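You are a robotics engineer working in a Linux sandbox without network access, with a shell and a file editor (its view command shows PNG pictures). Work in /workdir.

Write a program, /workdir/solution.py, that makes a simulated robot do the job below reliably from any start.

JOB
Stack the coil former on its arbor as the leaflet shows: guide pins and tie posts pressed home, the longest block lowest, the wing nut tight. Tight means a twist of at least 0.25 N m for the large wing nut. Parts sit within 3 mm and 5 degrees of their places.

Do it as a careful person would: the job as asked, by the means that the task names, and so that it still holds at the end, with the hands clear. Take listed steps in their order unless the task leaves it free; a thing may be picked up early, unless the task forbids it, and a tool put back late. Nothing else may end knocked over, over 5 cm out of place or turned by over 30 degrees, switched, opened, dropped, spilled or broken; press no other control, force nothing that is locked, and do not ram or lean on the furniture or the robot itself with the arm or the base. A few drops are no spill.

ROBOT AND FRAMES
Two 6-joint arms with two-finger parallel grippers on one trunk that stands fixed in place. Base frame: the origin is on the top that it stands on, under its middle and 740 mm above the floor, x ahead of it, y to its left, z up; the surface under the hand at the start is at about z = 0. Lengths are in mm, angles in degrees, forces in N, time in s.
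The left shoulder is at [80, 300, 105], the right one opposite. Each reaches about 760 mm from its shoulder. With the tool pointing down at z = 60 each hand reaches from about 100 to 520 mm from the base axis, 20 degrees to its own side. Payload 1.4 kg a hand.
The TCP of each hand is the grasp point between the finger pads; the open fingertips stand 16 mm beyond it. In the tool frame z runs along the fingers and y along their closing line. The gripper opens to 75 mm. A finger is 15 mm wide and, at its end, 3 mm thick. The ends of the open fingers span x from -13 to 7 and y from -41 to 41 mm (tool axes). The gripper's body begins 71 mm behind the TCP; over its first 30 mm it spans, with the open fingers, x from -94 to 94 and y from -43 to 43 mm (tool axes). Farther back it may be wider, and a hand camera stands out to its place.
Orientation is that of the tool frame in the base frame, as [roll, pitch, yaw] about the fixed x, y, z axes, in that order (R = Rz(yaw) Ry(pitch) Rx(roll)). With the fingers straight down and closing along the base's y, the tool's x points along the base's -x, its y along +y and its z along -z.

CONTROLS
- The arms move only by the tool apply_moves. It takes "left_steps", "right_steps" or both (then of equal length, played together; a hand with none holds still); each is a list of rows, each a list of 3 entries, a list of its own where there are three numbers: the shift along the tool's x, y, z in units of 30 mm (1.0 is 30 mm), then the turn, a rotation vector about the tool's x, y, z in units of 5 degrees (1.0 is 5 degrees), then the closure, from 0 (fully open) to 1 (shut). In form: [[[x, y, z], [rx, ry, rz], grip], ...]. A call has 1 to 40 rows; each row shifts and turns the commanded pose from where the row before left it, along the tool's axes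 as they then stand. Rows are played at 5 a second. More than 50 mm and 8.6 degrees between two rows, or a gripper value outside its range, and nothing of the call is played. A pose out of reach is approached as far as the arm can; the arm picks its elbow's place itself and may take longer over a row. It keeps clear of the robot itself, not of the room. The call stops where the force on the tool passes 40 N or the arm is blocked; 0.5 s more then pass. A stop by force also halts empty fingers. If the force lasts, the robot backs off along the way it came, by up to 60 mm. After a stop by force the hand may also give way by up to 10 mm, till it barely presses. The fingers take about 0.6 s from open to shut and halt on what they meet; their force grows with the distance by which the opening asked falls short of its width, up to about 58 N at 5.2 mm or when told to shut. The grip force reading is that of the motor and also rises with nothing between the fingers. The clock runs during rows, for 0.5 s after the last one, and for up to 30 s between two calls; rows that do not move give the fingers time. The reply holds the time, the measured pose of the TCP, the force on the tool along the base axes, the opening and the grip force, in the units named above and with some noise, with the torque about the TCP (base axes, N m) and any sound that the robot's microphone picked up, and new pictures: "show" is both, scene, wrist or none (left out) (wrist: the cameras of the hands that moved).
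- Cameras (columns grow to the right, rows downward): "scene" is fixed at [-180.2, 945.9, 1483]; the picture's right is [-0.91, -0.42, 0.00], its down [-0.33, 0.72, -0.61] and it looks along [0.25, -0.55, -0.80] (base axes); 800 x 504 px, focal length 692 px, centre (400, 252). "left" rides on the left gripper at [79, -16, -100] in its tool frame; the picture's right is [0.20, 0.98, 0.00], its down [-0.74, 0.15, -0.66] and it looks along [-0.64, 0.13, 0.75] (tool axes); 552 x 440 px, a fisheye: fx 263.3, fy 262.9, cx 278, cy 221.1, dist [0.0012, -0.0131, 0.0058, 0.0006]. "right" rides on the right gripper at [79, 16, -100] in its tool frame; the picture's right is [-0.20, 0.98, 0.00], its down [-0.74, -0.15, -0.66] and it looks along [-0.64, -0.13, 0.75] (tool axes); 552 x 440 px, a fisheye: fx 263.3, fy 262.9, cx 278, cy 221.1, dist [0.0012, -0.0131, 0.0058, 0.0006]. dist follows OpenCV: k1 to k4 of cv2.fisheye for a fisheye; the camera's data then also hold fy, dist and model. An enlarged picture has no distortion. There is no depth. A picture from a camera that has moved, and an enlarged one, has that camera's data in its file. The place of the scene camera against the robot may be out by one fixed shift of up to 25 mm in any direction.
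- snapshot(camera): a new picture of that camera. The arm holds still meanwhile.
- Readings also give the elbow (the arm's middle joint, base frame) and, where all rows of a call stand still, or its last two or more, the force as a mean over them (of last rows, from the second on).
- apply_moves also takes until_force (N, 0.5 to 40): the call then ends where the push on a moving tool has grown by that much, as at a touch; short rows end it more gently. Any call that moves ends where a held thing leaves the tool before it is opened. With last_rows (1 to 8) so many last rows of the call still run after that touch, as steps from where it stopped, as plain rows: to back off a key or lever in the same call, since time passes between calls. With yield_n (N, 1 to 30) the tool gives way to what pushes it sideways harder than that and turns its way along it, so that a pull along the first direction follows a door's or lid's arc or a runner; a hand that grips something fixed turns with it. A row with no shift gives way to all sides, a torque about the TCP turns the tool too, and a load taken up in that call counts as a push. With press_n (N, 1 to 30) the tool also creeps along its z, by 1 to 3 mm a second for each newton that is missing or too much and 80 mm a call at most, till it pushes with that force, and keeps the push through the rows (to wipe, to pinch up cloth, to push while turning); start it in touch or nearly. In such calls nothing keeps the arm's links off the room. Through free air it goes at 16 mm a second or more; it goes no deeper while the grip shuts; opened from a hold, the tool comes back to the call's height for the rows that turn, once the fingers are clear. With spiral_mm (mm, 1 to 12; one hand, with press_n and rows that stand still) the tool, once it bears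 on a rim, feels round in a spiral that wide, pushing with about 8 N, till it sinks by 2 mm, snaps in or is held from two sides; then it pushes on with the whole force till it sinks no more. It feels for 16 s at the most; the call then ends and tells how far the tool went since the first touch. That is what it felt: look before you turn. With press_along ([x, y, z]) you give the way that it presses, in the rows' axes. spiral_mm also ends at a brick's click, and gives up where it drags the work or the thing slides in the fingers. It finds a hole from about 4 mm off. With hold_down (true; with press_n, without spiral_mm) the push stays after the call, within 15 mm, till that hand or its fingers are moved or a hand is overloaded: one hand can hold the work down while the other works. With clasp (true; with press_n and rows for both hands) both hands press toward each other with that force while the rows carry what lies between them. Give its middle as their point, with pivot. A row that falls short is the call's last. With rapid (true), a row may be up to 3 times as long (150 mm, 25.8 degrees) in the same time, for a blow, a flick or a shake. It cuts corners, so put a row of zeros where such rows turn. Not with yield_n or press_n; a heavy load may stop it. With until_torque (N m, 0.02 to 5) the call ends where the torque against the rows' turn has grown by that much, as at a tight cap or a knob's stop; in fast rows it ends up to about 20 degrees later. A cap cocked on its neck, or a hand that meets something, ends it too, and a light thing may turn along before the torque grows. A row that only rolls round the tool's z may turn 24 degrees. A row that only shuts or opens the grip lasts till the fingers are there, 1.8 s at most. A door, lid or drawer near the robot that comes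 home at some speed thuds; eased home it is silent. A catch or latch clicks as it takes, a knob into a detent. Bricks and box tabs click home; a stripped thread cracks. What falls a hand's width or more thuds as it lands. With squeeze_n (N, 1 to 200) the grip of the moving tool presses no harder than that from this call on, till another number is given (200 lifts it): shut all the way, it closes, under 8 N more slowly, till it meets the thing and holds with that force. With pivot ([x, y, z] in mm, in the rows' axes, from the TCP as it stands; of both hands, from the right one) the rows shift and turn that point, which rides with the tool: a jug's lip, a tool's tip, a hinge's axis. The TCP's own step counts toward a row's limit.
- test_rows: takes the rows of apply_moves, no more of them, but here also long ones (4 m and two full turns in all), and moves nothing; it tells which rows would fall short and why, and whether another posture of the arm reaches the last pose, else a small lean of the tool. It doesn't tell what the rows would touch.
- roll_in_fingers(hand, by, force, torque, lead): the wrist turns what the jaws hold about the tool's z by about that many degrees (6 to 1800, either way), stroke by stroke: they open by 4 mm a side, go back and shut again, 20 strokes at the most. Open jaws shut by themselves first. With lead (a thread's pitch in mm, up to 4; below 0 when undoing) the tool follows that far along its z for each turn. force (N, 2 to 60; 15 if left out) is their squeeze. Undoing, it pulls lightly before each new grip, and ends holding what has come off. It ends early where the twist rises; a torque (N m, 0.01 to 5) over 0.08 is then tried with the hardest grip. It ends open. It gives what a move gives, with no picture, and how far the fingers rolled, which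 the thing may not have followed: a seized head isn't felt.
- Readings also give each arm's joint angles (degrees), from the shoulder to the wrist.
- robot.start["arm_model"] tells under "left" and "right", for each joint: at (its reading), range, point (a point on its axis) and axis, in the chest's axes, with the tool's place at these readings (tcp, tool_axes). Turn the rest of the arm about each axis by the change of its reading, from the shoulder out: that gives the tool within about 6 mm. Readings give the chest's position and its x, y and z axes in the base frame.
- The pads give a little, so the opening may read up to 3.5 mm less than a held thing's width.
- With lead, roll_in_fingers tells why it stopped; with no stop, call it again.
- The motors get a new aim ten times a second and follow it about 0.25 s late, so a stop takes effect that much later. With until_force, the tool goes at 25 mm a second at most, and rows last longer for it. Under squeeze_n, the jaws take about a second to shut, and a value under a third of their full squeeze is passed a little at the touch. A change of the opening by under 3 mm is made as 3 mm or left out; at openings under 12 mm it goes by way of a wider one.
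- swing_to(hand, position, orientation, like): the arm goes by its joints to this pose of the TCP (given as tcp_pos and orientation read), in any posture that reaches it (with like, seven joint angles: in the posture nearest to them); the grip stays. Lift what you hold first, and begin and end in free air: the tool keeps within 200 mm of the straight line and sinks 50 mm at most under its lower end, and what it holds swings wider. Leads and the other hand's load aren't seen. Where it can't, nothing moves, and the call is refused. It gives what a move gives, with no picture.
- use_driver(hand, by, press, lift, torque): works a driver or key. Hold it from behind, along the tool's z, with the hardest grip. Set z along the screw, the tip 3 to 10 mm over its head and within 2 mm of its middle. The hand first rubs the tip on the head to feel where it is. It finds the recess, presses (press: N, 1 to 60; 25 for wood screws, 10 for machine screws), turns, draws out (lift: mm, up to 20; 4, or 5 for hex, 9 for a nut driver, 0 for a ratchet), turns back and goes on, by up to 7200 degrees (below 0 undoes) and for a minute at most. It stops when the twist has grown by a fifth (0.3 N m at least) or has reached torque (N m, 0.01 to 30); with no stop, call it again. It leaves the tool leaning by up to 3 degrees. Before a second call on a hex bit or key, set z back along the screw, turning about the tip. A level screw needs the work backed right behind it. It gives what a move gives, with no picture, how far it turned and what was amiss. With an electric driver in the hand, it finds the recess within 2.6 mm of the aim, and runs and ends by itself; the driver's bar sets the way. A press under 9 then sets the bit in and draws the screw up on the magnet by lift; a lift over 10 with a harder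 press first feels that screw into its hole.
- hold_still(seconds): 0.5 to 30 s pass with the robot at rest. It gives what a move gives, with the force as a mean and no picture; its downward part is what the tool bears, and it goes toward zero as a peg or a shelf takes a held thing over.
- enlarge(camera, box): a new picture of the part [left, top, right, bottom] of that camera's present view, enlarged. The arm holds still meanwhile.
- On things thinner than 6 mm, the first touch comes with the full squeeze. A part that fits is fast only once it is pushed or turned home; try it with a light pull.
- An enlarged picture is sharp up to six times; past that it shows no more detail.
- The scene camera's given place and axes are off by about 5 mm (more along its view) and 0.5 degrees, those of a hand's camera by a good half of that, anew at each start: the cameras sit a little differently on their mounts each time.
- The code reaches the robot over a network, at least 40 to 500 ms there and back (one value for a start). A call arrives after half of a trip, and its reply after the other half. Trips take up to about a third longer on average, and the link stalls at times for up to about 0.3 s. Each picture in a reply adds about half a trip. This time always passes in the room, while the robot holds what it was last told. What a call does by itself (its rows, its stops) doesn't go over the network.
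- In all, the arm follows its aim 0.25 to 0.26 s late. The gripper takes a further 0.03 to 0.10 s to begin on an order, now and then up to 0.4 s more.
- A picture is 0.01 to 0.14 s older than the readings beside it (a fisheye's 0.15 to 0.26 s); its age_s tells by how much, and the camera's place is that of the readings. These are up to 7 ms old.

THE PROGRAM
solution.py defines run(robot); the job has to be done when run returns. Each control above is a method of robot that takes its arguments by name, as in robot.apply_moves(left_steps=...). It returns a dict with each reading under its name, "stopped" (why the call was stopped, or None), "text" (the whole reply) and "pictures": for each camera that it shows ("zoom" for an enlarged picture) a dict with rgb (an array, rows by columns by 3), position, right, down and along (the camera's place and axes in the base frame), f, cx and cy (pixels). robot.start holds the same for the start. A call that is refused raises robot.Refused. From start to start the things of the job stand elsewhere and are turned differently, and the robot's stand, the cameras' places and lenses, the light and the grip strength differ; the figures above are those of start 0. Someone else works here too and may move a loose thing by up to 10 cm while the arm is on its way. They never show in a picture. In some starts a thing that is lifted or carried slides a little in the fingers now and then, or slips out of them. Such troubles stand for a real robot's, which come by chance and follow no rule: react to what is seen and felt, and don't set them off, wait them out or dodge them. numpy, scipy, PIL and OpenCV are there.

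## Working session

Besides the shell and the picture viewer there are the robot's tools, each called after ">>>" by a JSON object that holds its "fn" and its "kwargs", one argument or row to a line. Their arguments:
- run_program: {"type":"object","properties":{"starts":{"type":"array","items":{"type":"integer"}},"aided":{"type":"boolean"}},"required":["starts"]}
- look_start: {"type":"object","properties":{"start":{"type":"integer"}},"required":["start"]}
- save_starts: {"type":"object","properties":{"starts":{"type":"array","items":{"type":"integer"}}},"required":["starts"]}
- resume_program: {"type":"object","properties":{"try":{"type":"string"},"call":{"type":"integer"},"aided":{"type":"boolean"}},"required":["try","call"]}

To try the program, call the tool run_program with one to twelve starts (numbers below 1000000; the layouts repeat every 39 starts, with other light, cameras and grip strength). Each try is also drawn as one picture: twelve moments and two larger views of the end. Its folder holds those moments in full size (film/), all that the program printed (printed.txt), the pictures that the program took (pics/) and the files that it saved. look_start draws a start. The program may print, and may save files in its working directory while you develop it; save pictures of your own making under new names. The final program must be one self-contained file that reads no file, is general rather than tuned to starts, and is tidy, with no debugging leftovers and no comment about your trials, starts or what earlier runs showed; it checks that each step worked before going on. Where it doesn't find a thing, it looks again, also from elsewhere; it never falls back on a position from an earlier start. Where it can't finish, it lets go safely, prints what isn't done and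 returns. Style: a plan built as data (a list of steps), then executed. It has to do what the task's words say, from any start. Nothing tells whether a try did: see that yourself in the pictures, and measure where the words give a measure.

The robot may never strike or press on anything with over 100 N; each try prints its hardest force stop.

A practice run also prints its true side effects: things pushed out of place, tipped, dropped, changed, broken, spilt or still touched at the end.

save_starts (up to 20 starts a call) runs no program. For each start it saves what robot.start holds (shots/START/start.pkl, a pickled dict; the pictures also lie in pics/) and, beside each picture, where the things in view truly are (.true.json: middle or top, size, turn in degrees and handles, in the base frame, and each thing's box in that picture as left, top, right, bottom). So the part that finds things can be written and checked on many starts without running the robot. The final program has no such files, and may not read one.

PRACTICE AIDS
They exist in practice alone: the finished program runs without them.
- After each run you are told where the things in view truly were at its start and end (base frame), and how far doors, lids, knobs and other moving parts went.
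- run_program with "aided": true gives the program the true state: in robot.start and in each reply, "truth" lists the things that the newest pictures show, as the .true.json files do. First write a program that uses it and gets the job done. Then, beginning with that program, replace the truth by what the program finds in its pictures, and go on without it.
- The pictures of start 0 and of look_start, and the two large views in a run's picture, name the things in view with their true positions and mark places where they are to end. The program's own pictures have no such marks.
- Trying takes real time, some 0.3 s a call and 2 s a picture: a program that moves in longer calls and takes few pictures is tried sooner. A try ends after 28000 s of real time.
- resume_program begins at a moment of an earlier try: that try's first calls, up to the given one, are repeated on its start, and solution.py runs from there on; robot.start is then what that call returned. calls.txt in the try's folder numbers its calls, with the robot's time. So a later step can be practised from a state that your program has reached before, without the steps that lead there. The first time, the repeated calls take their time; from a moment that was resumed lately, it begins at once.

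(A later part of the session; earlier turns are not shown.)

```bash
cd /workdir && cat src/70_world.py src/75_grasps.py
```

```text
# ------------------------------------------------------------------------------------------------------- world

TALLEST, LOWEST_FLIGHT = 120.0, 10.0    # floors for the hands while something is lost, and while nothing is
UNSEEN = Kind("unseen", Shape([box((280, 430), (-260, 260), (110, BASE_TOP + SHAFT)),     # arbor and leaflet
                               box((530, 570), (-450, 450), (110, 260))], step=20, spacing=20))


def steepness(sight):
    return np.degrees(np.arcsin(-sight[..., Z]))


class World:
    """The two hands and all that is known about the table."""

    def __init__(self, robot):
        self.hands = left, right = Hand(robot, "left"), Hand(robot, "right")
        left.partner, right.partner = right, left
        self.arbor = Thing(ARBOR)
        self.things = [self.arbor, Thing(UNSEEN, np.eye(4))]
        self.things += [Thing(kind) for kind, count in LOOSE.items() for _ in range(count)]
        self.bench = np.array([(-60.0, -420.0), (680.0, 420.0)])
        self.floor = TALLEST            # the hands stay above this
        self.last_seen = None           # where a thing was that has been lost
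        self.setbacks = 0               # in the present step; each of them leads to other grips and viewpoints
        self.calibration = Calibration(self.hands, self.arbor)

    def all(self, kind):
        return [thing for thing in self.things if thing.kind is kind]

    def lost(self, kind):
        return [thing for thing in self.all(kind) if thing.pose is None]

    def bodies(self, without=()):
        """All that stands or lies somewhere, as (shape, pose, allowance)."""
        held = [hand.held for hand in self.hands]
        bodies = [(thing.kind.shape, thing.pose, 0.3 if thing.placed or thing is self.arbor else 2.0)
                  for thing in self.things if thing.pose is not None and thing not in (*without, *held)]
        return bodies + ([] if self.arbor.pose is None else [(SOCKET.shape, self.arbor.pose, -0.5)])

    def blockers(self, *without):
        """All that may hide something from a camera."""
        loads = [(hand.held.kind.shape, hand.load, 1.5) for hand in self.hands
                 if hand.held not in (None, *without)]
        return self.bodies(without) + loads + [(gripper(round(hand.opening)), hand.pose, 1.0) for hand in self.hands]

    def go(self, hand, joints, opening=None):
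        """Take a free way to these joint angles, first setting the fingers to the opening if one is given."""
        if opening:
            hand.prepare_grip(opening)
        if abs(joints - hand.joints).max() > 2:
            hand.follow(Space(self, hand).route(joints), CARRY if hand.held else TRAVEL)
            hand.model.offset = np.zeros(3)
        elif hand.grip_is_due:
            hand.play([hand.aim])
        if not hand.anchored:
            hand.anchor()

    def look_at(self, hand, target, distances, cost, blockers=()):
        self.go(hand, Space(self, hand).vantage(np.asarray(target, float), distances, cost, blockers), OPEN)
        return View(hand, hand.picture())

    def closeup(self, hand, point, span):
        """An enlarged view of about so many mm round a point."""
        whole = View(hand, hand.first_picture)
        half = np.clip(span / 2 / norm(point - whole.eye) * whole.picture["f"], 46, 150)
        centre = np.clip(whole.pixels(point), half, np.array(whole.image.shape[1::-1]) - half)
        return View(hand, hand.picture(np.concatenate([centre - half, centre + half]).round().astype(int).tolist()))

    # -- getting to know the arms

    def sight_fingers(self, view):
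        """Learn from the open fingers how the camera sits on its mount."""
        shape = Shape(fingers(view.hand.opening, 2), step=2)
        guesses = [shift(*view.pose[:3, Z] * depth) @ view.tool for depth in range(-8, 9, 2)]
        found = best_of(fit(shape, view.tool, view.pose, ArmModel.SPREAD[9:15], [view], None, guess=guess)
                        for guess in align(shape, guesses, 6, [view], None)[:3])
        if found.support > 0.3:
            self.calibration.add(view, found, of_arbor=False)

    def sight_arbor(self, view, start, doubt, blockers=()):
        """Fit the arbor in the camera's frame; the camera's place and aim are in doubt by so many degrees."""
        tilts = np.linspace(-doubt, doubt, 5 if doubt > 2 else 3 if doubt > 0.5 else 1) * (doubt > 0.5)
        guesses = [start @ turn(X, a) @ turn(Y, b) @ turn(Z, c) for a in tilts for b in tilts for c in tilts[::2]]
        spread = doubt * np.array([4, 4, 4, 1, 1, 1])
        return best_of(fit(ARBOR.shape, start, view.pose, spread, [view], blockers, guess=guess)
                       for guess in align(ARBOR.shape, guesses, 2 + 7 * doubt, [view], blockers)[:6])

    def find_arbor(self, hand):
        for y in (0, 130, -130, 260, -260, 60, -60):
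            view = self.look_at(hand, (360, y, 80), (330, 370, 410, 450),
                                lambda joints, sight: abs(steepness(sight) - 48) + 0.1 * norm(joints - REST))
            for rough in search(ARBOR, view, [], self.bench, 5, (20, 20, 15, 4, 4, 6)):
                if rough.support > 0.4:
                    level = shift(*where(rough.pose)[:2], BASE_TOP) @ turn(Z, yaw_of(rough.pose) % 180)
                    found = self.sight_arbor(view, level, 5)
                    if found.support > 0.72 and found.seen > 0.6:
                        self.arbor.pose = level
                        self.calibration.add(view, found)
                        self.calibration.solve(4)
                        return view
        raise Setback("the arbor was not found")

    def calibrate(self, hand, views):
        """Look at the arbor from postures as unlike as can be, and correct the arm's model by what is seen."""
        def cost(joints, sight):
            unlike = cdist(joints * weights, np.array([REST] + [view.joints for view in views]) * weights).min(1)
            return np.maximum(abs(steepness(sight) - 42) - 17, 0) * 5 - unlike

        weights = np.array([1, 1, 0.8, 0.6, 0.8, 0.4])
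        for _ in range(12):
            self.bench = BENCH + where(self.arbor.pose)[:2]
            with contextlib.suppress(Setback):
                self.go(hand, Space(self, hand).vantage(carry(self.arbor.pose, (0, 0, 45)), (230, 280, 330), cost))
            views.append(View(hand, hand.picture()))
            known = sum(of_arbor for _, of_arbor, *_ in self.calibration.sightings[hand])
            found = self.sight_arbor(views[-1], self.arbor.pose, (6, 4, 3, 2, 1.5, 1)[min(known, 5)])
            if found.support > 0.7:
                self.calibration.add(views[-1], found)
                self.sight_fingers(views[-1])
                self.calibration.solve(3)
                if known >= 6:
                    return views
        raise Setback(f"the {hand.name} camera does not make out the arbor")

    def get_ready(self):
        """Calibrate both arms, and find the leaflet, which leans back behind the arbor, and the parts."""
        left, right = self.hands
        for hand in self.hands:
            hand.anchor()
            self.sight_fingers(View(hand, hand.first_picture))
        self.go(right, REST)
        views = self.calibrate(left, [self.find_arbor(left)])
        self.go(left, REST)
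        views += self.calibrate(right, [])
        self.things.remove(self.all(UNSEEN)[0])
        for view in views:
            view.pose = view.hand.model.camera(view.joints)
        starts = [shift(*where(self.arbor.pose)[:2]) @ shift(x, y) @ turn(Y, 30)
                  for x in (170, 190, 210) for y in range(-100, 101, 25)]
        fits = [fit(LEAFLET.shape, start, shift(*where(start)), (20, 20, 1, 0.3, 1, 5), views, self.bodies(),
                    (12, 10, 7, 4, 2)) for start in starts]
        self.things.append(Thing(LEAFLET, best_of(fits).pose))
        self.find_lost()

    # -- finding the loose things

    def locate(self, kind, pose, view, blockers, enough=0.55):
        """The fit for a thing that should be at this pose, or failing that near it, if the view bears that out."""
        middle, fits = shift(*carry(pose, kind.shape.middle)), []
        spreads = [LYING] if self.last_seen is None else [LYING, LEANING]
        for reach, turns, rises in ((6, (-5, 0, 5), 0), (20, range(-24, 25, 6), (-6, 0, 6))):
            guesses = list(about(middle, *grid(turns, rises)) @ pose)
            if kind is NUT:
                guesses += guesses_at(kind, (*where(middle)[:2], bottom(kind, pose)))
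            fits.append(best_fit(kind, view, guesses, reach, spreads, blockers, 6 if kind is NUT else 3))
            if fits[0].support > 0.7:
                break
        found = best_of(fits)
        if found.support > enough and found.seen > 0.5 and looks_like(kind, view, found.pose, blockers) > 0.2:
            return found
        return None

    def locate_pin(self, pose, view, blockers, reach=3):
        """Likewise for a pin that stands in its block, where it may lean a little."""
        neck = pose @ shift(z=20)
        guesses = [neck @ turn(X, a) @ turn(Y, b) @ shift(z=-20) for a in (-2.5, 0, 2.5) for b in (-2.5, 0, 2.5)]
        spread = (reach / 2, reach / 2, reach / 3, 2.5, 2.5, 0.01)
        found = best_of(fit(PIN.shape, pose, neck, spread, [view], blockers, guess=guess)
                        for guess in align(PIN.shape, guesses, reach, [view], blockers)[:4])
        return found if found.support > 0.55 else None

    def spot(self, kind, view):
        """Give lost things of this kind a place where the view, and a closer one, show them."""
        fallen = self.last_seen is not None
        candidates = search(kind, view, self.blockers(), self.bench, len(self.lost(kind)) + 2)
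        if fallen:
            candidates = itertools.chain(candidates, search_fallen(kind, view, self.blockers(), self.bench, self.last_seen))
        for found in candidates:
            blockers = self.blockers()
            middle = carry(found.pose, kind.shape.middle)
            gap = min(shape.distance(carry(inverse(pose), [middle]))[0] for shape, pose, _ in blockers)
            if (found.support < 0.4 or found.seen < 0.6 or gap < (0.5 if fallen else 3)
                    or looks_like(kind, view, found.pose, blockers) < 0.2):
                continue
            if kind.shape.radius < 30 or found.support < 0.8 or kind in LOOKALIKES or fallen:
                close = self.closeup(view.hand, middle, 200)
                found = self.locate(kind, found.pose, close, blockers)
                if found and kind in LOOKALIKES:
                    rivals = [best_fit(rival, close, guesses_at(rival, middle[:2], yaw_of(found.pose)), 14, [LYING], blockers)
                              for rival in LOOKALIKES if rival is not kind]
                    if found.support < max([0.65] + [rival.support for rival in rivals]):
                        continue
            if found:
                self.lost(kind)[0].pose = found.pose
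                if kind is PLATE and found.pose[Z, 3] > 7 and not fallen:
                    self.things.append(Thing(RIBS, found.pose))
                if not self.lost(kind):
                    return

    def spot_pins(self, view):
        """Give lost pins a place where they stand in their block."""
        block = self.all(PIN_BLOCK)[0].pose
        for x in (-25, 25):
            pose = block @ shift(x, 0, 5)
            taken = any(pin.pose is not None and norm(where(pin.pose) - where(pose)) < 10 for pin in self.all(PIN))
            blockers = self.blockers()
            if self.lost(PIN) and not taken and view.shows(carry(pose, [(0, 0, 40), (0, 0, 108)]), blockers).all():
                found = self.locate_pin(pose, self.closeup(view.hand, carry(pose, (0, 0, 65)), 180), blockers)
                if found:
                    self.lost(PIN)[0].pose = found.pose

    def survey(self, near, radius, steep):
        """Look the table over, down at this angle and outward from a point, until every loose thing has been found."""
        x, y = grid(*(np.arange(low + 30, high - 20, 40) for low, high in self.bench.T))
        cells = np.column_stack([x, y, np.full(len(x), 10)])
        reach = np.min([norm(cells - arm_base(side)) for side in (1, -1)], 0)
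        tall = [body for body in self.bodies() if carry(body[1], body[0].corners)[:, Z].max() > 32]
        room = np.min([shape.distance(carry(inverse(pose), cells + (0, 0, up))) for shape, pose, _ in tall for up in (0, 30)], 0)
        cells = cells[(reach > 90) & (reach < 680) & (cells[:, X] > 20) & (room > 5) & (norm((cells - near)[:, :2]) < radius)]
        unseen = np.ones(len(cells), bool)
        while unseen.any() and any(self.lost(kind) for kind in LOOSE):
            crowd = (cdist(cells, cells[unseen]) < 170).sum(1)
            best = np.argmax(np.where(unseen, np.sqrt(crowd) - norm((cells - near)[:, :2]) / 90, -np.inf))
            hand = self.hands[int(cells[best, Y] < 0)]
            unseen &= norm(cells - cells[best]) > 50
            try:
                self.floor = TALLEST
                self.go(hand.partner, REST)
                view = self.look_at(hand, cells[best], (260, 300, 340, 380, 420), lambda joints, sight: (
                    abs(steepness(sight) - steep) + 0.1 * norm(joints - hand.joints)), tall)
            except Setback:
                continue
            finally:
                self.floor = LOWEST_FLIGHT
            for kind in LOOSE:
                if kind is PIN and not self.lost(PIN_BLOCK):
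                    self.spot_pins(view)
                if self.lost(kind) and (kind is not PIN or self.last_seen is not None):
                    self.spot(kind, view)
            ring = cells[:, None] + [(40, 0, 0), (-40, 0, 0), (0, 40, 0), (0, -40, 0)]
            clear = view.shows(ring.reshape(-1, 3), []).reshape(-1, 4).all(1)
            unseen &= ~(clear & view.shows(cells, tall) & (unit(view.eye - cells)[:, Z] > 0.65))

    def find_lost(self):
        """Search round where something was last seen, farther with each setback, or else the whole table."""
        for n, steep in enumerate(np.roll((62, 50, 72), -(self.setbacks // 2))):
            if self.last_seen is None:
                self.survey(where(self.arbor.pose), np.inf, steep)
            else:
                self.survey(self.last_seen, 100 if n else 150 * self.setbacks, steep)
            if len(self.lost(PIN)) == LOOSE[PIN] and n < 2:
                self.all(PIN_BLOCK)[0].pose = self.all(POST_BLOCK)[0].pose = None


# ----------------------------------------------------------------------------------------------- choosing grips

ABOVE = 40.0                            # a hand looks at a thing from so far above its grip


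@dataclass
class Step:
    """One part and its seat.  Heights are those of the part's foot above the arbor's base."""
    action: object
    kind: Kind
    x: float                            # along the base
    rim: float                          # where it first meets the arbor
    free: float                         # at or below which it may be let go
    home: float                         # where it ends
    slack: float                        # how much higher it may be seen and still count as there


@dataclass
class Grasp:
    rating: float
    hand: Hand = None
    thing: Thing = None
    grip: np.ndarray = None             # the tool in the thing's frame
    width: float = None                 # between the pads
    opening: float = None               # on the way there


@dataclass
class Placing:
    rating: float
    seat: np.ndarray = None             # the thing's pose at height zero
    low: float = None                   # how far down the hand can take it


def spins(kind):
    return turn(Z, np.arange(0, 360, kind.spin))


def most_upright(tools):
    """Which of these tool poses points down most, with the fingers most level."""
    return np.argmin(tools[:, Z, Z] + 2 * abs(tools[:, Z, Y]))


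def ajar(kind, by):
    return min(kind.width + by, OPEN)


def picking_space(world, hand, thing, without=()):
    """The room for taking a thing up; what it lies on counts as the floor."""
    level = bottom(thing.kind, thing.pose)
    stands = thing.kind.long_axis == Z and thing.pose[Z, Z] > 0.9 or level > 25
    return Space(world, hand, without, REST, 0 if stands else min(level, 0.85 * level))


def plan_placing(space, arbor, step, grip):
    """How a hand with this grip best puts the part on the arbor."""
    seats = arbor @ shift(step.x) @ spins(step.kind)
    opening = ajar(step.kind, 8)
    crosswise = -4 * abs((seats @ grip)[:, :3, Y] @ arbor[:3, Y]) * (step.kind is PIN)
    rating, n = space.best_way(seats @ grip, shift(z=np.linspace(step.free, step.rim + 10, 4)), opening, crosswise)
    if n is None:
        return Placing(rating)
    low = step.free
    for height in np.arange(step.home, step.free, 3)[::-1]:
        joints = space.hand.model.joints(shift(z=height) @ seats[n] @ grip)
        if leeway(joints) < 3 or space.clearance(joints, opening) < 4:
            break
        low = height
    return Placing(rating - 0.3 * (low - step.home), seats[n], low)


def plan_picking(space, thing, grip, rise):
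    """How a hand best takes this grip on a thing that is then to rise by so much."""
    kind = thing.kind
    grips = spins(kind) @ grip
    tools = thing.pose @ grips
    fingers_open = gripper(round(ajar(kind, 14)))
    fits = np.array([fingers_open.distance(carry(inverse(each), kind.shape.cloud)).min() > 1.5 for each in grips])
    level = np.where(fits & (abs(tools[:, Z, Y]) < 0.3), -30 * abs(tools[:, Z, Y]), -np.inf)
    rating, n = space.best_way(tools, shift(z=np.linspace(0, rise, 4)), ajar(kind, 20), level)
    return Grasp(rating) if n is None else Grasp(rating, space.hand, thing, grips[n], kind.width, ajar(kind, 18))


def plan_moving(world, thing):
    """How a lying thing is best lifted just to be moved; for that the fingers may be askew, or come in at a slant."""
    half, skew, roll, lean = grid((0, 180), range(-30, 31, 15), range(-20, 21, 10), range(-45, 61, 15))
    whim = np.random.default_rng(world.setbacks).uniform(0, 3 * world.setbacks, len(half))
    bonus = whim - (abs(skew) + abs(roll)) / 2 - abs(lean) / 10
    best = Grasp(-np.inf)
    for hand in world.hands:
        space = picking_space(world, hand, thing)
        for point, quarter, width in thing.kind.chords:
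            centre = carry(thing.pose, point)
            pinches = {each: (pinch(each, min(4, centre[Z] - space.floor + 0.5)), pinch(each, 2.5)) for each in set(lean)}
            tools = (shift(*centre) @ turn(Z, yaw_of(thing.pose, thing.kind.long_axis) + quarter + half + skew)
                     @ turn(X, roll) @ [pinches[each][int(rolled != 0)] for each, rolled in zip(lean, roll)])
            for opening in np.minimum(width + np.array([18, 26, 10]), OPEN):
                rating, n = space.best_way(tools, shift(z=np.linspace(0, ABOVE, 4)), opening, bonus, best.rating)
                if n is not None:
                    best = Grasp(rating, hand, thing, inverse(thing.pose) @ tools[n], width, opening)
    return best


def plan_regrasp(world, hand, step):
    """A free place on the table where this hand can lay its load, so that it can be taken with a better grip."""
    kind = hand.held.kind
    rests = np.vstack([rest @ (turn(Z, (0, 180)) if kind is NUT else spins(kind)) for rest in kind.rests])
    tilt = resting(kind.shape, rests[most_upright(rests @ inverse(hand.hold))])
    corners = hand.shape.corners
    tilt = shift(z=max(0, *(6 * (corners[:, Z] < 0) - carry(tilt @ inverse(hand.hold), corners)[:, Z]))) @ tilt
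    x, y, yaw = grid(np.arange(120, 521, 40), np.arange(-480, 481, 40), np.arange(0, 360, 30))
    spots = shift(x, y) @ turn(Z, yaw) @ tilt
    here = Space(world, hand, others=REST, floor=0)
    points = surface(world.bodies())
    gaps = cdist(where(spots[::12])[:, :2], points[points[:, Z] < 60][::3, :2]).min(1).repeat(12) - kind.shape.radius
    spots = spots[(gaps > 15) & (y > world.bench[0, Y] + 120)]
    rises = shift(z=np.linspace(0, ABOVE, 3))
    room = leeway(hand.model.joints(rises[:, None] @ spots @ inverse(hand.hold))).min(0)
    bonus = np.where(room > 5, np.minimum(room, 15) - norm(where(spots) - where(world.arbor.pose)) / 100, -np.inf)
    spaces = {taker: Space(world, taker, others=REST, floor=0) for taker in world.hands}
    ends = [(plan_placing(spaces[taker], world.arbor.pose, step, grip).rating, taker, grip)
            for taker in world.hands for grip in kind.grips]
    for rating, taker, grip in sorted(ends, key=lambda end: -end[0]):
        grips = spins(kind) @ grip
        grip = grips[most_upright(tilt @ grips)]
        for _ in range(8 if np.isfinite(rating) else 0):
            rating, n = spaces[taker].best_way(spots @ grip, rises, ajar(kind, 20), bonus)
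            if n is None:
                break
            if here.best_way(spots[[n]] @ inverse(hand.hold), rises, min(hand.opening + 16, OPEN))[1] is not None:
                return spots[n]
            bonus[n] = -np.inf
    raise Setback(f"there is no place to take the {kind.name} anew")
```

```bash
cd /workdir && cat src/80_handling.py src/90_plan.py
```

```text
# ---------------------------------------------------------------------------------------------------- handling

IN_HAND = (2, 0.7, 2, 1, 4, 1)          # how far a held thing may be from where it was, in the tool frame
POOR = -15.0                            # a grip that rates lower is worth a detour


class Handler(World):
    """Takes parts up and brings them to the arbor."""

    def spare(self, kind):
        """The things of this kind that are known and not yet in place."""
        return [thing for thing in self.all(kind) if thing.pose is not None and not thing.placed]

    def holder(self):
        return next((hand for hand in self.hands if hand.held), None)

    def depth(self, step, pose):
        """How far past the step's rim a part at this pose has gone onto the arbor; zero if it is elsewhere."""
        x, y, z = where(inverse(self.arbor.pose @ shift(step.x)) @ pose)
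        return max(step.rim - z, 0.0) if math.hypot(x, y) < 8 and z > step.home - 8 else 0.0

    @contextlib.contextmanager
    def foreseeing(self, steps):
        """Plan as if these steps were done."""
        parts = [Thing(step.kind, self.arbor.pose @ shift(step.x, 0, step.home), True) for step in steps]
        self.things += parts
        try:
            yield
        finally:
            self.things = [thing for thing in self.things if thing not in parts]

    def choose(self, step):
        """The best grip on a part for this step, of those that also suit the arbor."""
        things = [thing for thing in self.spare(step.kind) if self.depth(step, thing.pose)] or self.spare(step.kind)
        whim = np.random.default_rng(self.setbacks)
        options = []
        for hand in self.hands:
            space = Space(self, hand, things, REST, 0)
            options += [(plan_placing(space, self.arbor.pose, step, grip).rating - norm(where(grip)[:2]) / 3
                         + whim.uniform(0, 3 * self.setbacks), hand, grip) for grip in step.kind.grips]
        spaces = {(hand, thing): picking_space(self, hand, thing, [thing]) for hand in self.hands for thing in things}
        best = Grasp(-np.inf)
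        for rating, hand, grip in sorted(options, key=lambda option: -option[0]):
            for thing in things if rating + 15 > best.rating else ():
                grasp = plan_picking(spaces[hand, thing], thing, grip, max(ABOVE, self.depth(step, thing.pose) + 10))
                grasp.rating += rating - norm(thing.middle - arm_base(hand.side)) / 40
                best = max(best, grasp, key=lambda grasp: grasp.rating)
        return best

    def look_again(self, hand, thing):
        """Bring a loose thing's pose up to date from close by; it is lost if it should show and doesn't."""
        view, blockers = self.closeup(hand, thing.middle, 170), self.blockers(thing)
        if thing.kind is PIN and thing.pose[Z, Z] > 0.9:
            found = self.locate_pin(thing.pose, view, blockers, 9)
        else:
            found = self.locate(thing.kind, thing.pose, view, blockers, 0.48)
        if not found and view.expect(thing.kind.shape, thing.pose, blockers)[3] < 0.6:
            return
        if not found:
            self.mislay(thing)
            raise Setback(f"the {thing.kind.name} is no longer where it was")
        thing.pose = found.pose

    def mislay(self, thing):
        """Forget where a thing is; with a pin that stood in its block, also the block and the other pin."""
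        block = self.all(PIN_BLOCK)[0]
        self.last_seen = thing.middle
        if thing.kind is PIN and block.pose is not None and norm(where(thing.pose) - where(block.pose)) < 32:
            for each in (block, *self.spare(PIN)):
                each.pose = None
        thing.pose = None

    def seize(self, grasp):
        """Look at the thing from above its grip, go down and shut the fingers on it."""
        hand, thing, kind = grasp.hand, grasp.thing, grasp.thing.kind
        self.go(hand.partner, REST)
        planned = thing.pose @ grasp.grip
        self.go(hand, hand.model.joints(shift(z=ABOVE) @ planned), grasp.opening)
        self.look_again(hand, thing)
        grips = spins(kind) @ grasp.grip
        grip = grips[np.argmin(abs(thing.pose @ grips - planned)[:, :3, :3].sum((1, 2)))]
        tool = thing.pose @ grip
        if strides(np.array([planned, tool]))[0] > 40 or norm(where(tool) - where(planned)) > 10:
            raise Setback(f"the {kind.name} lies otherwise than it did")
        hand.line(shift(z=20) @ tool, tool, pace=GENTLE)
        if norm(where(hand.pose) - where(tool)) > 1.8:
            hand.line(tool)
        hand.grip(0)
        if not grasp.width - 4.5 < hand.opening < (grasp.width + grasp.opening) / 2:
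            hand.prepare_grip(grasp.opening)
            hand.line(shift(z=ABOVE) @ tool)
            self.mislay(thing)
            raise Setback(f"the fingers did not close well on the {kind.name}")
        hand.held, hand.hold, hand.snapped = thing, inverse(grip), False
        return hand

    def slide(self, hand, start, rise):
        """Move the load straight up or down from a pose, in stages so that the arm is not wound up if it catches;
        returns whether it got there."""
        for stage in np.linspace(0, rise, math.ceil(abs(rise) / 22) + 1)[1:]:
            tool = shift(z=stage) @ start @ inverse(hand.hold)
            for _ in range(3):
                hand.line(tool, pace=GENTLE, free=False, rest=0)
                self.check_grip(hand)
                if (tool - hand.pose)[Z, 3] * np.sign(rise) < 7:
                    break
                hand.relax()
                hand.line(shift(z=-28 * np.sign(rise)) @ tool, pace=GENTLE, free=False, rest=0)
            else:
                return False
        return True

    def lift(self, hand, step):
        """Raise the load off the table, or off the arbor, and see how it sits in the fingers."""
        depth = self.depth(step, hand.load)
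        if depth and not self.slide(hand, hand.load, depth + 10):
            self.let_go(hand)
            raise Setback(f"the {step.kind.name} sticks on the arbor")
        if bottom(step.kind, hand.load) < 35:
            hand.line(shift(z=ABOVE) @ hand.pose)
        self.sight_load(hand)

    def check_grip(self, hand):
        if hand.has_dropped:
            raise Setback(f"the {hand.held.kind.name} slipped out of the fingers")

    def true_view(self, hand, point, span, frame):
        """An enlarged view whose pose is corrected by the arbor: first with all that is on it, then by itself."""
        view, arbor = self.closeup(hand, point, span), self.arbor.pose
        placed = [thing for thing in self.things if thing.placed and thing.kind is not NUT]
        slack, depths = 3.5, (0, -9, 9)
        view.doubt = np.diag(np.repeat((slack, 0.4), 3) ** 2)
        for parts, tilt in ((placed, 0.01), ([], 0.4)):
            shape = assembled(*((part.kind, *where(inverse(arbor) @ part.pose)[::2].round()) for part in parts))
            blockers, spread = self.blockers(self.arbor, *parts), np.repeat((slack, tilt), 3)
            guesses = align(shape, shift(*np.outer(view.pose[:3, Z], depths)) @ arbor, 2.7 * slack, [view], blockers)
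            found = best_of(fit(shape, arbor, frame, spread, [view], blockers, guess=guess) for guess in guesses)
            if found.support > 0.4:
                correction, slack, depths = arbor @ inverse(found.pose), 0.8, (0,)
                view.pose = correction @ view.pose
                view.doubt = inverse(found.rows.T @ found.rows + np.diag(1 / spread ** 2)) + 0.3 ** 2 * np.eye(6)
                hand.model.offset = hand.model.offset + where(correction @ frame - frame)
        return view

    def sight_load(self, hand, watched=False):
        """See how the thing sits in the fingers; with the other hand watching, against the arbor."""
        self.check_grip(hand)
        kind = hand.held.kind
        middle = carry(hand.load, kind.shape.middle)
        views = ([self.true_view(each, middle, 150, hand.pose) for each in self.hands] if watched
                 else [self.closeup(hand, middle, 150)])
        fits = []
        for slack, enough in ((1, 0.6), (3, 0.4)):
            tilts = np.arange(-4 * slack, 4 * slack + 1) * 70 / kind.shape.radius
            rolls = np.arange(1 - slack, slack) * 10 if kind is NUT else (0,)
            depths = (0,) if watched or kind is NUT else np.arange(1 - slack, slack, 2) * 3
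            guesses = [shift(*views[0].pose[:3, Z] * depth) @ hand.pose @ turn(Y, tilt) @ hand.hold @ turn(Z, roll)
                       for tilt in tilts[abs(tilts) < 12 * slack] for roll in rolls for depth in depths]
            spread = np.multiply(IN_HAND, [slack, 1, slack, len(rolls), slack, len(rolls)])
            fits.append(join(kind.shape, hand.load, hand.pose, spread, views, guesses, 3 * slack, self.blockers(hand.held)))
            found = best_of(fits)
            if found.support > enough:
                hand.hold = inverse(hand.pose) @ found.pose
                return
        raise Setback(f"the {kind.name} does not show well in the fingers")

    def withdraw(self, hand, distance=55.0):
        """Take the open fingers away from what they are round: upward or backward, whichever has more room."""
        space, ways = Space(self, hand, floor=0), []
        for share in np.linspace(0, 1, 5):
            way = unit((1 - share) * np.array([0, 0, 1.0]) - share * hand.pose[:3, Z])
            path = hand.model.joints(shift(*np.outer(way, np.linspace(0, distance, 8)[1:])) @ hand.pose)
            path = path[np.minimum.accumulate(leeway(path)) > 1]
            gaps = np.array([space.clearance(joints, hand.opening) for joints in path])
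            ways.append((np.where(gaps < 2, 20 * (gaps - 2), 5 + gaps.clip(max=10)).sum(), path))
        hand.follow([hand.joints, *max(ways, key=lambda way: way[0])[1]], SLOW)

    def let_go(self, hand):
        thing = hand.held
        thing.pose, hand.held = hand.load, None
        hand.prepare_grip(min(hand.opening + 14, OPEN))
        return thing

    def put_down(self, hand, pose):
        thing, tool = hand.held, pose @ inverse(hand.hold)
        self.go(hand.partner, REST)
        self.go(hand, hand.model.joints(shift(z=ABOVE) @ tool))
        self.check_grip(hand)
        hand.line(shift(z=-2) @ tool, pace=GENTLE, free=False)
        self.let_go(hand).pose = shift(z=-bottom(thing.kind, pose)) @ pose
        hand.line(shift(z=ABOVE) @ tool)
        self.look_again(hand, thing)

    def move_out(self, grasp, step, earlier=()):
        """Lay a part where it can be gripped well for its step, also once the earlier steps are done."""
        if grasp.hand is None:
            raise Setback(f"no {step.kind.name} lies where it can be gripped")
        hand = self.seize(grasp)
        hand.line(shift(z=ABOVE) @ hand.pose)
        self.check_grip(hand)
        with self.foreseeing(earlier):
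            pose = plan_regrasp(self, hand, step)
        self.put_down(hand, pose)

    def move_in_time(self, step, earlier):
        """Move the step's parts away from the arbor if the earlier steps would leave little room to grip them."""
        if self.holder():
            self.put_down(self.holder(), plan_regrasp(self, self.holder(), step))
        for thing in self.spare(step.kind):
            if norm(thing.middle - where(self.arbor.pose)) < 220:
                with self.foreseeing(earlier):
                    later = plan_moving(self, thing).rating
                now = plan_moving(self, thing) if later < 3 else Grasp(later)
                if now.rating > later + 2:
                    self.move_out(now, step, earlier)

    def fetch(self, step):
        """Get the step's part into a hand that can seat it; returns the hand and how."""
        for _ in range(4):
            hand = self.holder()
            if hand is None:
                grasp = self.choose(step)
                if grasp.rating < POOR:
                    rough = max((plan_moving(self, thing) for thing in self.spare(step.kind) if thing.middle[Z] < 40),
                                key=lambda grasp: grasp.rating, default=Grasp(-np.inf))
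                    if grasp.hand is None or rough.rating > grasp.rating + 25:
                        self.move_out(rough, step)
                        continue
                hand = self.seize(grasp)
            self.lift(hand, step)
            placing = plan_placing(Space(self, hand, (), REST, 0), self.arbor.pose, step, inverse(hand.hold))
            if placing.seat is not None:
                return hand, placing
            self.put_down(hand, plan_regrasp(self, hand, step))
        raise Setback(f"the {step.kind.name} was not got into a good grip")

    def watch(self, hand, target, postures):
        """Put the other hand's camera where it sees the target from another side than this hand's does.

        This hand is going to take the postures, the first of them while it is watched.
        """
        watcher = hand.partner
        tool = hand.model.tool(postures[0])
        own = unit(target - where(tool @ hand.model.lens()))
        blockers = self.bodies() + [(hand.shape, shift(z=rise) @ tool, 3) for rise in (-3, 15)]
        space = Space(self, watcher, others=[hand.joints, *postures])
        steep = (30, 48, 14)[self.setbacks % 3]
        self.go(watcher, space.vantage(target, (180, 215, 250, 300), lambda joints, sight: (
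            abs(steepness(sight) - steep) + 50 * abs(sight @ own) + 0.05 * norm(joints - watcher.joints)), blockers), OPEN)


# -------------------------------------------------------------------------------------------------------- plan

ATTEMPTS = 9                            # at one step


def pressed(kind, x):
    return Step(Builder.press_in, kind, x, rim=0, free=-HOLE_DEPTH, home=-HOLE_DEPTH, slack=-math.inf)


def stacked(kind, home):
    return Step(Builder.stack, kind, 0, rim=SHAFT, free=max(home, 70), home=home, slack=2.5)


ASSEMBLY = [
    pressed(PIN, -20), pressed(PIN, 20),
    stacked(PLATE, 0), stacked(RED, 5),
    stacked(PLATE, 17), stacked(YELLOW, 22),
    stacked(PLATE, 34), stacked(GREEN, 39),
    stacked(PLATE, 51), stacked(BLUE, 56),
    stacked(PLATE, 68), stacked(WHITE, 73),
    stacked(PLATE, 85),
    pressed(POST, -70), pressed(POST, 70),
    Step(Builder.stack, NUT, 0, rim=SHAFT, free=109, home=THREAD, slack=8),
    Step(Builder.screw_down, NUT, 0, rim=THREAD, free=90, home=90, slack=2.5),
]
CLEARING = [replace(step, action=functools.partial(Builder.move_in_time, earlier=ASSEMBLY[2:n]))
            for n, step in enumerate(ASSEMBLY[:-1]) if step.kind not in (PIN, PLATE)]
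PLAN = ASSEMBLY[:2] + CLEARING + ASSEMBLY[2:]


def carry_out(builder, step):
    """Do one step, trying again in other ways after a setback."""
    placed = lambda: sum(thing.placed for thing in builder.things)
    before = placed()
    for builder.setbacks in range(ATTEMPTS):
        try:
            if builder.setbacks:
                builder.recover(step)
            if placed() == before:
                step.action(builder, step)
            return
        except Setback as setback:
            print(f"Setback: {setback}.")
    raise Setback(f"the {step.kind.name} was given up")


def run(robot):
    builder, todo = Builder(robot), list(PLAN)
    try:
        builder.get_ready()
        while todo:
            carry_out(builder, todo[0])
            todo.pop(0)
        print("The coil former is stacked and its nut is tight.")
    except Setback as setback:
        left = [f"{step.action.__name__} {step.kind.name}" for step in ASSEMBLY if any(step is each for each in todo)]
        print(f"Stopped: {setback}. Not done: {', '.join(left)}.")
    builder.retire((todo or PLAN)[0])
```

```bash
cd /workdir && cat src/85_steps.py; cat dev/dbg.py dev/harness.py tmp/cut.py
```

```text
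# -------------------------------------------------------------------------------------------- seating the parts

HOLE_DEPTH = 10.0
PIN_TOPS = 108 - HOLE_DEPTH
THREAD = 99.0                           # the height at which the thread takes the nut
TIGHT = 0.55                            # N m: well over what is asked, as the arm's friction is in the reading
STALL = 0.3
STROKE = 97.0                           # as far as a hand can swing round the nut
PITCH = 1.5
ROUND_WINGS = 66.0                      # the opening with which the fingers pass round the nut


def height(hand, seat):
    """How far the hand's load is above its seat."""
    return (inverse(seat) @ hand.load)[Z, 3]


def off_centre(hand, seat):
    return norm(where(inverse(seat) @ hand.load)[:2])


def holding_at(hand, seat, heights):
    """The tool's poses that have the load so far above its seat."""
    return shift(z=heights) @ seat @ inverse(hand.hold)


def dip(hand, seat, rim, depth, sway):
    """Lift the load clear of a rim and lower it so far past it.  The wrist sways first, which frees sticking joints."""
    tools = holding_at(hand, seat, rim + np.array([10, 3, -depth]))
    axis = joint_axes(links(hand.joints, hand.side), hand.side)[4] @ tools[0, :3, :3]
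    hand.line(tools[0] @ twist([0, 0, 0, *sway * axis]), *tools[1:], pace=GENTLE, free=False, rest=1)


def rub(hand, seat, radius):
    """Slide the load round in a narrowing spiral under a light push, so that it drops past what it has caught on."""
    share, level = np.linspace(0, 1, 57), height(hand, seat)
    reach, angle = radius * np.minimum(7 * share, 1.1 * (1 - share)), 7 * math.pi * share
    tools = shift(reach * np.cos(angle), reach * np.sin(angle)) @ holding_at(hand, seat, level - 1)
    strain = deflection(hand.joints, hand.side, (0, 0, -3), carry(seat, (0, 0, level)))
    hand.follow(hand.model.joints(tools), radius / 2.5, free=False, strain=strain, rest=0)
    hand.push(holding_at(hand, seat, height(hand, seat)), (0, 0, 0), where(seat))


def swing(hand, axis, tool, angles, pace, **options):
    """Take the hand round an axis from one angle to another, which count from this pose of the tool."""
    hand.follow(hand.model.joints(about(axis, np.linspace(*angles, 10)[1:]) @ tool), pace, free=False, rest=0, **options)


def stroke(hand, axis, tool, start, briskly, enough):
    """Grip the nut at the start angle and turn it toward zero; where it stalls, go on bit by bit up to enough torque.

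    Returns the angle reached.
    """
    if start < STROKE - 8:
        swing(hand, axis, tool, (STROKE, start), TRAVEL)
    hand.prepare_grip(0)
    try:
        swing(hand, axis, tool, (start, 0), 90 if briskly else 14, rapid=briskly, until_torque=STALL)
        end, trials = 0, 0
    except Setback:
        end, trials = yaw_of(hand.pose @ inverse(tool)), 3
    while end > -17 and abs(hand.torque[Z]) < enough and (trials > 0 or abs(hand.torque[Z]) > 0.6 * STALL):
        end, trials = end - 3, trials - 1
        hand.follow([hand.model.joints(about(axis, end) @ tool)], free=False, rest=0)
    return end


class Builder(Handler):
    """Seats the parts on the arbor."""

    def present(self, step):
        """Fetch the step's part and hold it over its seat, in sight of both cameras."""
        hand, placing = self.fetch(step)
        seat = placing.seat
        above = hand.model.joints(holding_at(hand, seat, step.rim + np.array([25, 18, 10])))
        self.go(hand.partner, REST)
        self.go(hand, above[np.argmax(np.minimum(leeway(above), 3))])
        self.check_grip(hand)
        way_down = hand.model.joints(holding_at(hand, seat, np.linspace(step.rim, placing.low, 4)))
        self.watch(hand, carry(seat, (0, 0, step.rim + 5)), way_down)
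        self.sight_load(hand, watched=True)
        return hand, placing

    def enter_hole(self, hand, seat):
        """Lower a pin or a post into the mouth of its hole; where it catches, rub it in, or lift it and aim anew."""
        def is_seen_inside():
            self.sight_load(hand, watched=True)
            return height(hand, seat) < -1.5 and off_centre(hand, seat) < 1.3

        for attempt in range(6):
            dip(hand, seat, 0, 5, 3 * (-1) ** attempt)
            if hand.snapped or is_seen_inside():
                return
            level = height(hand, seat)
            if off_centre(hand, seat) < 2 or attempt % 2:
                rub(hand, seat, 3)
                if hand.snapped or height(hand, seat) < level - 4.5 or is_seen_inside():
                    return
        raise Setback(f"the {hand.held.kind.name} does not go into its hole")

    def pass_rim(self, hand, seat, rim):
        """Lower the load over the end of the shaft, or of the pins, which may lean; where it catches, aim anew."""
        whim = np.random.default_rng(self.setbacks)
        for attempt in range(10):
            if rim == SHAFT:
                dip(hand, seat @ shift(*whim.normal(0, 0.1 * attempt, 2)), rim, 11, 3 * (-1) ** attempt)
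            else:
                dip(hand, seat @ turn(Z, attempt // 2 * 2.2 * (-1) ** attempt), rim, 11, 0)
            self.check_grip(hand)
            if height(hand, seat) > rim - 6 and attempt % 4 == 3:
                rub(hand, seat, 3)
            if height(hand, seat) < rim - 6:
                return
            if attempt % 2 == 0:
                dip(hand, seat, rim, -2.5, 0)
                self.sight_load(hand, watched=True)
        raise Setback(f"the {hand.held.kind.name} does not go on")

    def sight_seated(self, thing, seat, heights, hands, enough=0.4):
        """See how high, and how far turned, a part sits on the arbor; returns the height."""
        kind, shape = thing.kind, thing.kind.shape
        target = carry(seat, shape.middle + (0, 0, np.mean(heights)))
        views = [self.true_view(hand, target, 130 + np.ptp(heights), shift(*target)) for hand in hands]
        guesses = []
        for level in heights:
            turns_freely = kind is NUT or abs(level - PIN_TOPS) < 2
            guesses += [shift(z=level) @ seat @ turn(Z, by)
                        for by in (np.arange(-90, 90, 250 / shape.radius) if turns_freely else (0,))]
        found = join(shape, shift(z=np.mean(heights)) @ seat, shift(*target), (0.7, 0.7, 5 + np.ptp(heights), 2, 2, 200),
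                     views, guesses, 2, self.blockers(thing))
        if found.support < enough:
            raise Setback(f"the {kind.name} does not show on the arbor")
        thing.pose = found.pose
        return (inverse(seat) @ found.pose)[Z, 3]

    def is_home(self, thing, seat, step, start, enough=0.4):
        """Whether a part that was let go at the height start now sits where it should."""
        heights = np.arange(step.home - 2, max(start, step.home) + 3, 2.5)
        thing.placed = self.sight_seated(thing, seat, heights, self.hands, enough) < step.home + step.slack
        if thing.placed and thing.kind is not NUT:
            thing.pose = shift(z=step.home) @ seat
        return thing.placed

    def leave(self, hand, step, seat):
        """Let the load go; unless it has snapped home, see that it has sunk to its place."""
        thing, start = hand.held, height(hand, seat)
        self.let_go(hand).pose = shift(z=step.home) @ seat
        thing.placed = hand.snapped
        self.withdraw(hand)
        if not thing.placed and not self.is_home(thing, seat, step, start):
            raise Setback(f"the {step.kind.name} sits too high")

    def press_in(self, step):
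        """Set a pin or a post in its hole, and press harder and harder till it is heard to snap home."""
        hand = self.holder()
        if not hand and any(self.depth(step, thing.pose) > 1 for thing in self.spare(step.kind)):
            hand = self.seize(self.choose(step))
        elif not (hand and hand.snapped):
            hand, placing = self.present(step)
            self.enter_hole(hand, placing.seat)
        seat = shift(*carry(self.arbor.pose, (step.x, 0, 0))) @ turn(Z, yaw_of(hand.load))
        pressed = holding_at(hand, seat, step.home)
        for force in (9, 18, 26, 34):
            if not hand.snapped:
                hand.push(pressed, (0, 0, -force), where(seat))
        hand.push(pressed, (0, 0, 0), where(seat))
        if not hand.snapped:
            raise Setback(f"the {step.kind.name} does not snap in")
        self.leave(hand, step, seat)

    def stack(self, step):
        """Thread a part over the shaft, and over the guide pins if it goes so low, and lower it to its place."""
        hand, placing = self.present(step)
        for rim in (SHAFT, PIN_TOPS):
            if rim > step.home:
                self.pass_rim(hand, placing.seat, rim)
        level = height(hand, placing.seat)
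        if level > placing.low + 3:
            self.slide(hand, shift(z=level) @ placing.seat, placing.low + 1 - level)
        self.leave(hand, step, placing.seat)

    def inspect_seat(self, thing, step):
        """Look from two sides whether a part is on the step's seat; it is lost if it doesn't show there."""
        seat = self.arbor.pose @ shift(step.x)
        target = carry(seat, (0, 0, step.home + 2 * step.kind.shape.middle[Z] + 2))
        thing.pose, self.last_seen = None, target
        for hand in self.hands:
            self.go(hand, REST)
        for hand in self.hands:
            with contextlib.suppress(Setback):
                self.go(hand, Space(self, hand).vantage(target, (220, 260, 300), lambda joints, sight: (
                    abs(steepness(sight) - 25 - 5 * self.setbacks) + 0.05 * norm(joints - REST)), self.bodies()), OPEN)
        with contextlib.suppress(Setback):
            self.is_home(thing, seat, step, step.rim, enough=0.5)

    def free(self, hand):
        """Get an empty hand away from whatever it is round or next to."""
        if hand.closure == 1:
            hand.prepare_grip(min(hand.opening + 14, OPEN))
        if Space(self, hand, floor=0).clearance(hand.joints, hand.opening) < 8:
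            self.withdraw(hand)

    def recover(self, step):
        """After a setback: ease the arms, get the empty hands clear, and find out where the step's parts are."""
        for hand in self.hands:
            hand.relax()
            if hand.has_dropped:
                self.mislay(self.let_go(hand))
            if not hand.held:
                self.free(hand)
        hand = self.holder()
        if hand:
            if self.setbacks % (6 if step.kind is PIN else 3) == 0 and not self.depth(step, hand.load):
                self.put_down(hand, plan_regrasp(self, hand, step))
            return
        doubtful = [thing for thing in self.spare(step.kind) if self.depth(step, thing.pose)]
        if self.last_seen is not None and norm((self.last_seen - carry(self.arbor.pose, (step.x, 0, 0)))[:2]) < 30:
            doubtful += self.lost(step.kind)
        if doubtful:
            self.inspect_seat(doubtful[0], step)
        if self.lost(step.kind):
            self.find_lost()

    def plan_turning(self, nut, step):
        """The hand that turns the nut, and its pose at the end of a stroke for a nut at height zero."""
        axis = self.arbor.pose
        headings, leans = grid(np.arange(0, 360, 10), np.arange(10, 56, 5))
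        tools = shift(*where(axis)) @ shift(z=20) @ turn(Z, headings) @ [pinch(lean, 5) for lean in leans]
        moves = np.vstack([about(axis, *grid(np.linspace(-20, STROKE + 3, 4), (step.home, THREAD + 2))),
                           about(axis, [STROKE / 2], THREAD + 25)])
        bonus = np.random.default_rng(self.setbacks).uniform(0, 3 * self.setbacks, len(leans)) - abs(leans - 20) / 2
        ways = {hand: Space(self, hand, [nut], REST, 0).best_way(tools, moves, ROUND_WINGS, bonus) for hand in self.hands}
        hand = max(ways, key=lambda hand: ways[hand][0])
        if ways[hand][1] is None:
            raise Setback("no hand has room to turn the nut")
        return hand, tools[ways[hand][1]]

    def screw_down(self, step):
        """Turn the nut tight in strokes of about a quarter turn, gripping its neck and its wings' tips by turns."""
        nut, axis = self.all(NUT)[0], self.arbor.pose
        hand, tool = self.plan_turning(nut, step)
        level, stalls, unseen = min((inverse(axis) @ nut.pose)[Z, 3], THREAD), 0, math.inf
        self.go(hand.partner, REST)
        self.go(hand, hand.model.joints(about(axis, STROKE / 2, level + 25) @ tool), ROUND_WINGS)
        self.true_view(hand, nut.middle, 150, nut.pose)
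        hand.line(about(axis, STROKE / 2, level) @ tool)
        end = STROKE / 2
        for _ in range(40):
            swing(hand, axis, shift(z=level) @ tool, (end, STROKE), 115, rapid=True)
            start, briskly = STROKE, level > step.home + 0.9 and not stalls
            if unseen >= 3 or not briskly:
                level += 0.3 * np.clip(self.sight_seated(nut, axis, level + np.array([-2, 0, 2]), [hand]) - level, -3, 3)
                start, unseen = min((yaw_of(nut.pose) - yaw_of(tool, Y) - 25) % 90 + 25, STROKE), 0
            enough = TIGHT - 0.05 * stalls
            end = stroke(hand, axis, shift(z=level) @ tool, start, briskly, enough)
            level -= PITCH * (start - end) / 360
            unseen += 1 if end == 0 and hand.opening > 15 else math.inf
            torque = abs(hand.torque[Z])
            hand.prepare_grip(ROUND_WINGS)
            if torque >= enough and level < step.home + step.slack:
                return self.withdraw(hand)
            stalls += torque > STALL
            if stalls > 3:
                break
        raise Setback("the nut does not get tight on the stack")

    def retire(self, step):
        """Lay down whatever is still held for this step, and take both hands clear."""
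        with contextlib.suppress(Setback):
            if self.holder() and not self.depth(step, self.holder().load):
                self.put_down(self.holder(), plan_regrasp(self, self.holder(), step))
        for hand in self.hands:
            with contextlib.suppress(Setback):
                if hand.held:
                    self.let_go(hand)
                self.free(hand)
                self.go(hand, REST)

# ---- dev tracing
def _wrap(cls,name,after):
    f=getattr(cls,name)
    def g(s,*a,**k):
        r=f(s,*a,**k);after(s,r,*a,**k);return r
    setattr(cls,name,g)
def _lean(g): return round(float(np.degrees(np.arccos(np.clip(-g[2,2],-1,1)))*np.sign(-g[2,0] or 1)))
_wrap(Handler,'choose',lambda s,r,st:r.hand and print('choose',st.kind.name,r.hand.name,round(r.rating),'lean',_lean(r.grip),where(r.grip).round(),'at',r.thing.middle.round()))
_wrap(Handler,'put_down',lambda s,r,h,p:print('put down at',where(p).round()))
SEAT=[np.eye(4)]
_mo=Handler.move_out
def _move_out(s,g,*a):
    if g.hand: T=g.thing.pose@g.grip;print('move out',g.thing.kind.name,g.hand.name,round(g.rating),'at',g.thing.middle.round(),'w',g.width,g.opening,'tilt',round(np.degrees(np.arccos(np.clip(-T[2,2],-1,1)))),'roll',round(np.degrees(np.arcsin(T[2,1]))),'skew',round(np.degrees(np.arcsin(min(1,abs(T[:3,1]@g.thing.pose[:3,g.thing.kind.long_axis]))))))
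    _mo(s,g,*a)
Handler.move_out=_move_out
_rub=rub
def rub(h,seat,r): print('  rub',r);_rub(h,seat,r)
_dip=dip
def dip(h,seat,rim,depth,sway):
    _dip(h,seat,rim,depth,sway);print('  dip',rim,depth,untwist(inverse(seat)@h.load).round(1),'F',h.force[2])
_fo=Hand.follow
def _follow(s,path,pace=TRAVEL,free=True,strain=0.0,**o):
    try: _fo(s,path,pace,free,strain,**o)
    finally:
        if s.closure==1 and not s.held: print('  torque',s.torque,'yaw',yaw_of(s.pose,Y).round(1),'w',s.opening,'F',s.force.round())
Hand.follow=_follow
def _fetched(s,r,st): SEAT[0]=r[1].seat;print('placing',round(r[1].rating),'low',r[1].low)
_wrap(Handler,'fetch',_fetched)
_fit=fit;LAST=[]
def fit(*a,**k):
    F=_fit(*a,**k);LAST.append((a[0],F));return F
def _sup(shape): return round(float(max([F.support for sh,F in LAST if sh is shape],default=0)),2)
_sl=Handler.sight_load
def _sight_load(s,h,watched=False):
    old=h.hold;sh=h.held.kind.shape;LAST.clear()
    try: _sl(s,h,watched)
    finally: print('  load',_sup(sh),untwist(h.hold@inverse(old)).round(1),'w',h.opening,*(('at',untwist(inverse(SEAT[0])@h.pose@h.hold).round(1),'F',h.force[2]) if watched else ()))
Handler.sight_load=_sight_load
_la=Handler.look_again
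def _look_again(s,h,t):
    old=t.pose;LAST.clear()
    try: _la(s,h,t)
    finally: print('  again',_sup(t.kind.shape),t.pose is not None and untwist(inverse(old)@t.pose).round(1))
Handler.look_again=_look_again
_ss=Builder.sight_seated
def _sight_seated(s,t,seat,*a,**k):
    LAST.clear()
    try: return _ss(s,t,seat,*a,**k)
    finally: print('  seated',_sup(t.kind.shape),t.pose is not None and untwist(inverse(seat)@t.pose).round(1))
Builder.sight_seated=_sight_seated
_co=carry_out
def carry_out(b,st):
    k=[s is st for s in ASSEMBLY]
    if True in k: mark(b,str(k.index(True)))
    elif st is CLEARING[0]: mark(b,'c')
    _co(b,st)
def save_world(w,name='world.pkl'):
    pickle.dump(dict(things=[(t.kind.name,t.pose) for t in w.things],placed=[t.placed for t in w.things],errors=[h.model.errors for h in w.hands],
      sightings=[w.calibration.sightings[h] for h in w.hands],floor=w.floor,bench=w.bench,last_seen=w.last_seen,
      hands=[dict(aim=h.aim,joints=h.joints,extra_trail=h.extra_trail,closure=h.closure,balance=h.balance,mount=h.model.mount,hold=h.hold,held=h.held and w.things.index(h.held),first=dict(h.first_picture,rgb=h.first_picture['rgb']*0)) for h in w.hands]),open(name,'wb'))
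def load_world(cls,robot,path):
    D=pickle.load(open(path,'rb'));K={k.name:k for k in globals().values() if isinstance(k,Kind)}
    st=dict(robot.start);st['pictures']={n:dict(d['first'],rgb=d['first']['rgb']+1) for n,d in zip(('left','right'),D['hands'])};robot.start=st
    w=cls(robot);w.things=[Thing(K[k],p,pl) for (k,p),pl in zip(D['things'],D['placed'])];w.arbor=w.calibration.arbor=w.things[0];w.floor=D['floor'];w.bench=D['bench'];w.last_seen=D.get('last_seen')
    for h,d,e,s in zip(w.hands,D['hands'],D['errors'],D['sightings']):
        h.model.errors=e;h.model.mount=d['mount'];w.calibration.sightings[h]=s;h.held=d['held'] and w.things[d['held']]
        for k in('aim','joints','extra_trail','closure','balance','hold'): setattr(h,k,d.get(k,getattr(h,k)))
    return w
def mark(w,tag):
    save_world(w,f'state_{tag}.pkl');save_world(w);print('MARK',tag)

# ---- dev harness (not part of the final program)
import pickle, time, traceback, builtins, os
np.set_printoptions(precision=2, suppress=True, linewidth=200)
WALL_LIMIT = globals().get('WALL_LIMIT', 1500)
class TimeUp(BaseException): pass
class Recorder:
    def __init__(s, robot):
        s._r = robot; s.Refused = robot.Refused; s.start = robot.start; s.log = [('start', {}, s.slim(robot.start))]; s.t = robot.start['t']; s.t0 = time.time()
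    def slim(s, r):
        r = dict(r); r['pictures'] = {k: {a: b for a, b in p.items() if a != 'rgb'} for k, p in (r.get('pictures') or {}).items()}
        r['wall'] = time.time()
        return r
    def __getattr__(s, name):
        def call(**k):
            if time.time() - s.t0 > WALL_LIMIT or os.path.exists('/workdir/tmp/STOP'): raise TimeUp()
            try: r = getattr(s._r, name)(**k)
            except s.Refused as e:
                s.log.append((name, k, 'REFUSED ' + str(e))); print('REFUSED', name, e); raise
            s.log.append((name, k, s.slim(r))); s.t = r.get('t', s.t)
            if r.get('stopped'): print('STOPPED', r['stopped'][:90])
            if r.get('heard'): print('HEARD', r['heard'])
            if len(s.log) % 50 == 0: pickle.dump(s.log, open('log.pkl', 'wb'))
            return r
        return call
NOTES = []
def print(*a):
    NOTES.append('%d %.0fs ' % (len(REC.log) - 1, REC.t) + ' '.join(str(x) for x in a))
    with open('notes.txt', 'a') as f: f.write(NOTES[-1] + '\n')
_run = run
def run(robot):
    global REC
    REC = Recorder(robot); t0 = time.time(); c0 = time.process_time()
    try: _run(REC)
    except TimeUp: print('TIME UP')
    except Exception: print(traceback.format_exc()); builtins.print('CRASH')
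    finally:
        pickle.dump(REC.log, open('log.pkl', 'wb'))
        builtins.print(NOTES[-1][:160] if NOTES else '', '| setbacks', sum('Setback' in n for n in NOTES), '| wall', round(time.time() - t0), 'cpu', round(time.process_time() - c0))

WALL_LIMIT=3000
PLAN=ASSEMBLY[:2]+CLEARING+ASSEMBLY[2:5]+ASSEMBLY[13:]
_co2=carry_out
def carry_out(b,st):
    if st is ASSEMBLY[13]:
        b.things+=[Thing(s.kind,b.arbor.pose@shift(s.x,0,s.home),True) for s in ASSEMBLY[5:13]]
    if st is ASSEMBLY[16]:
        mark(b,'16');b.setbacks=0
        try: st.action(b,st)
        except Setback as e: print('ended',e)
        return
    _co2(b,st)
```

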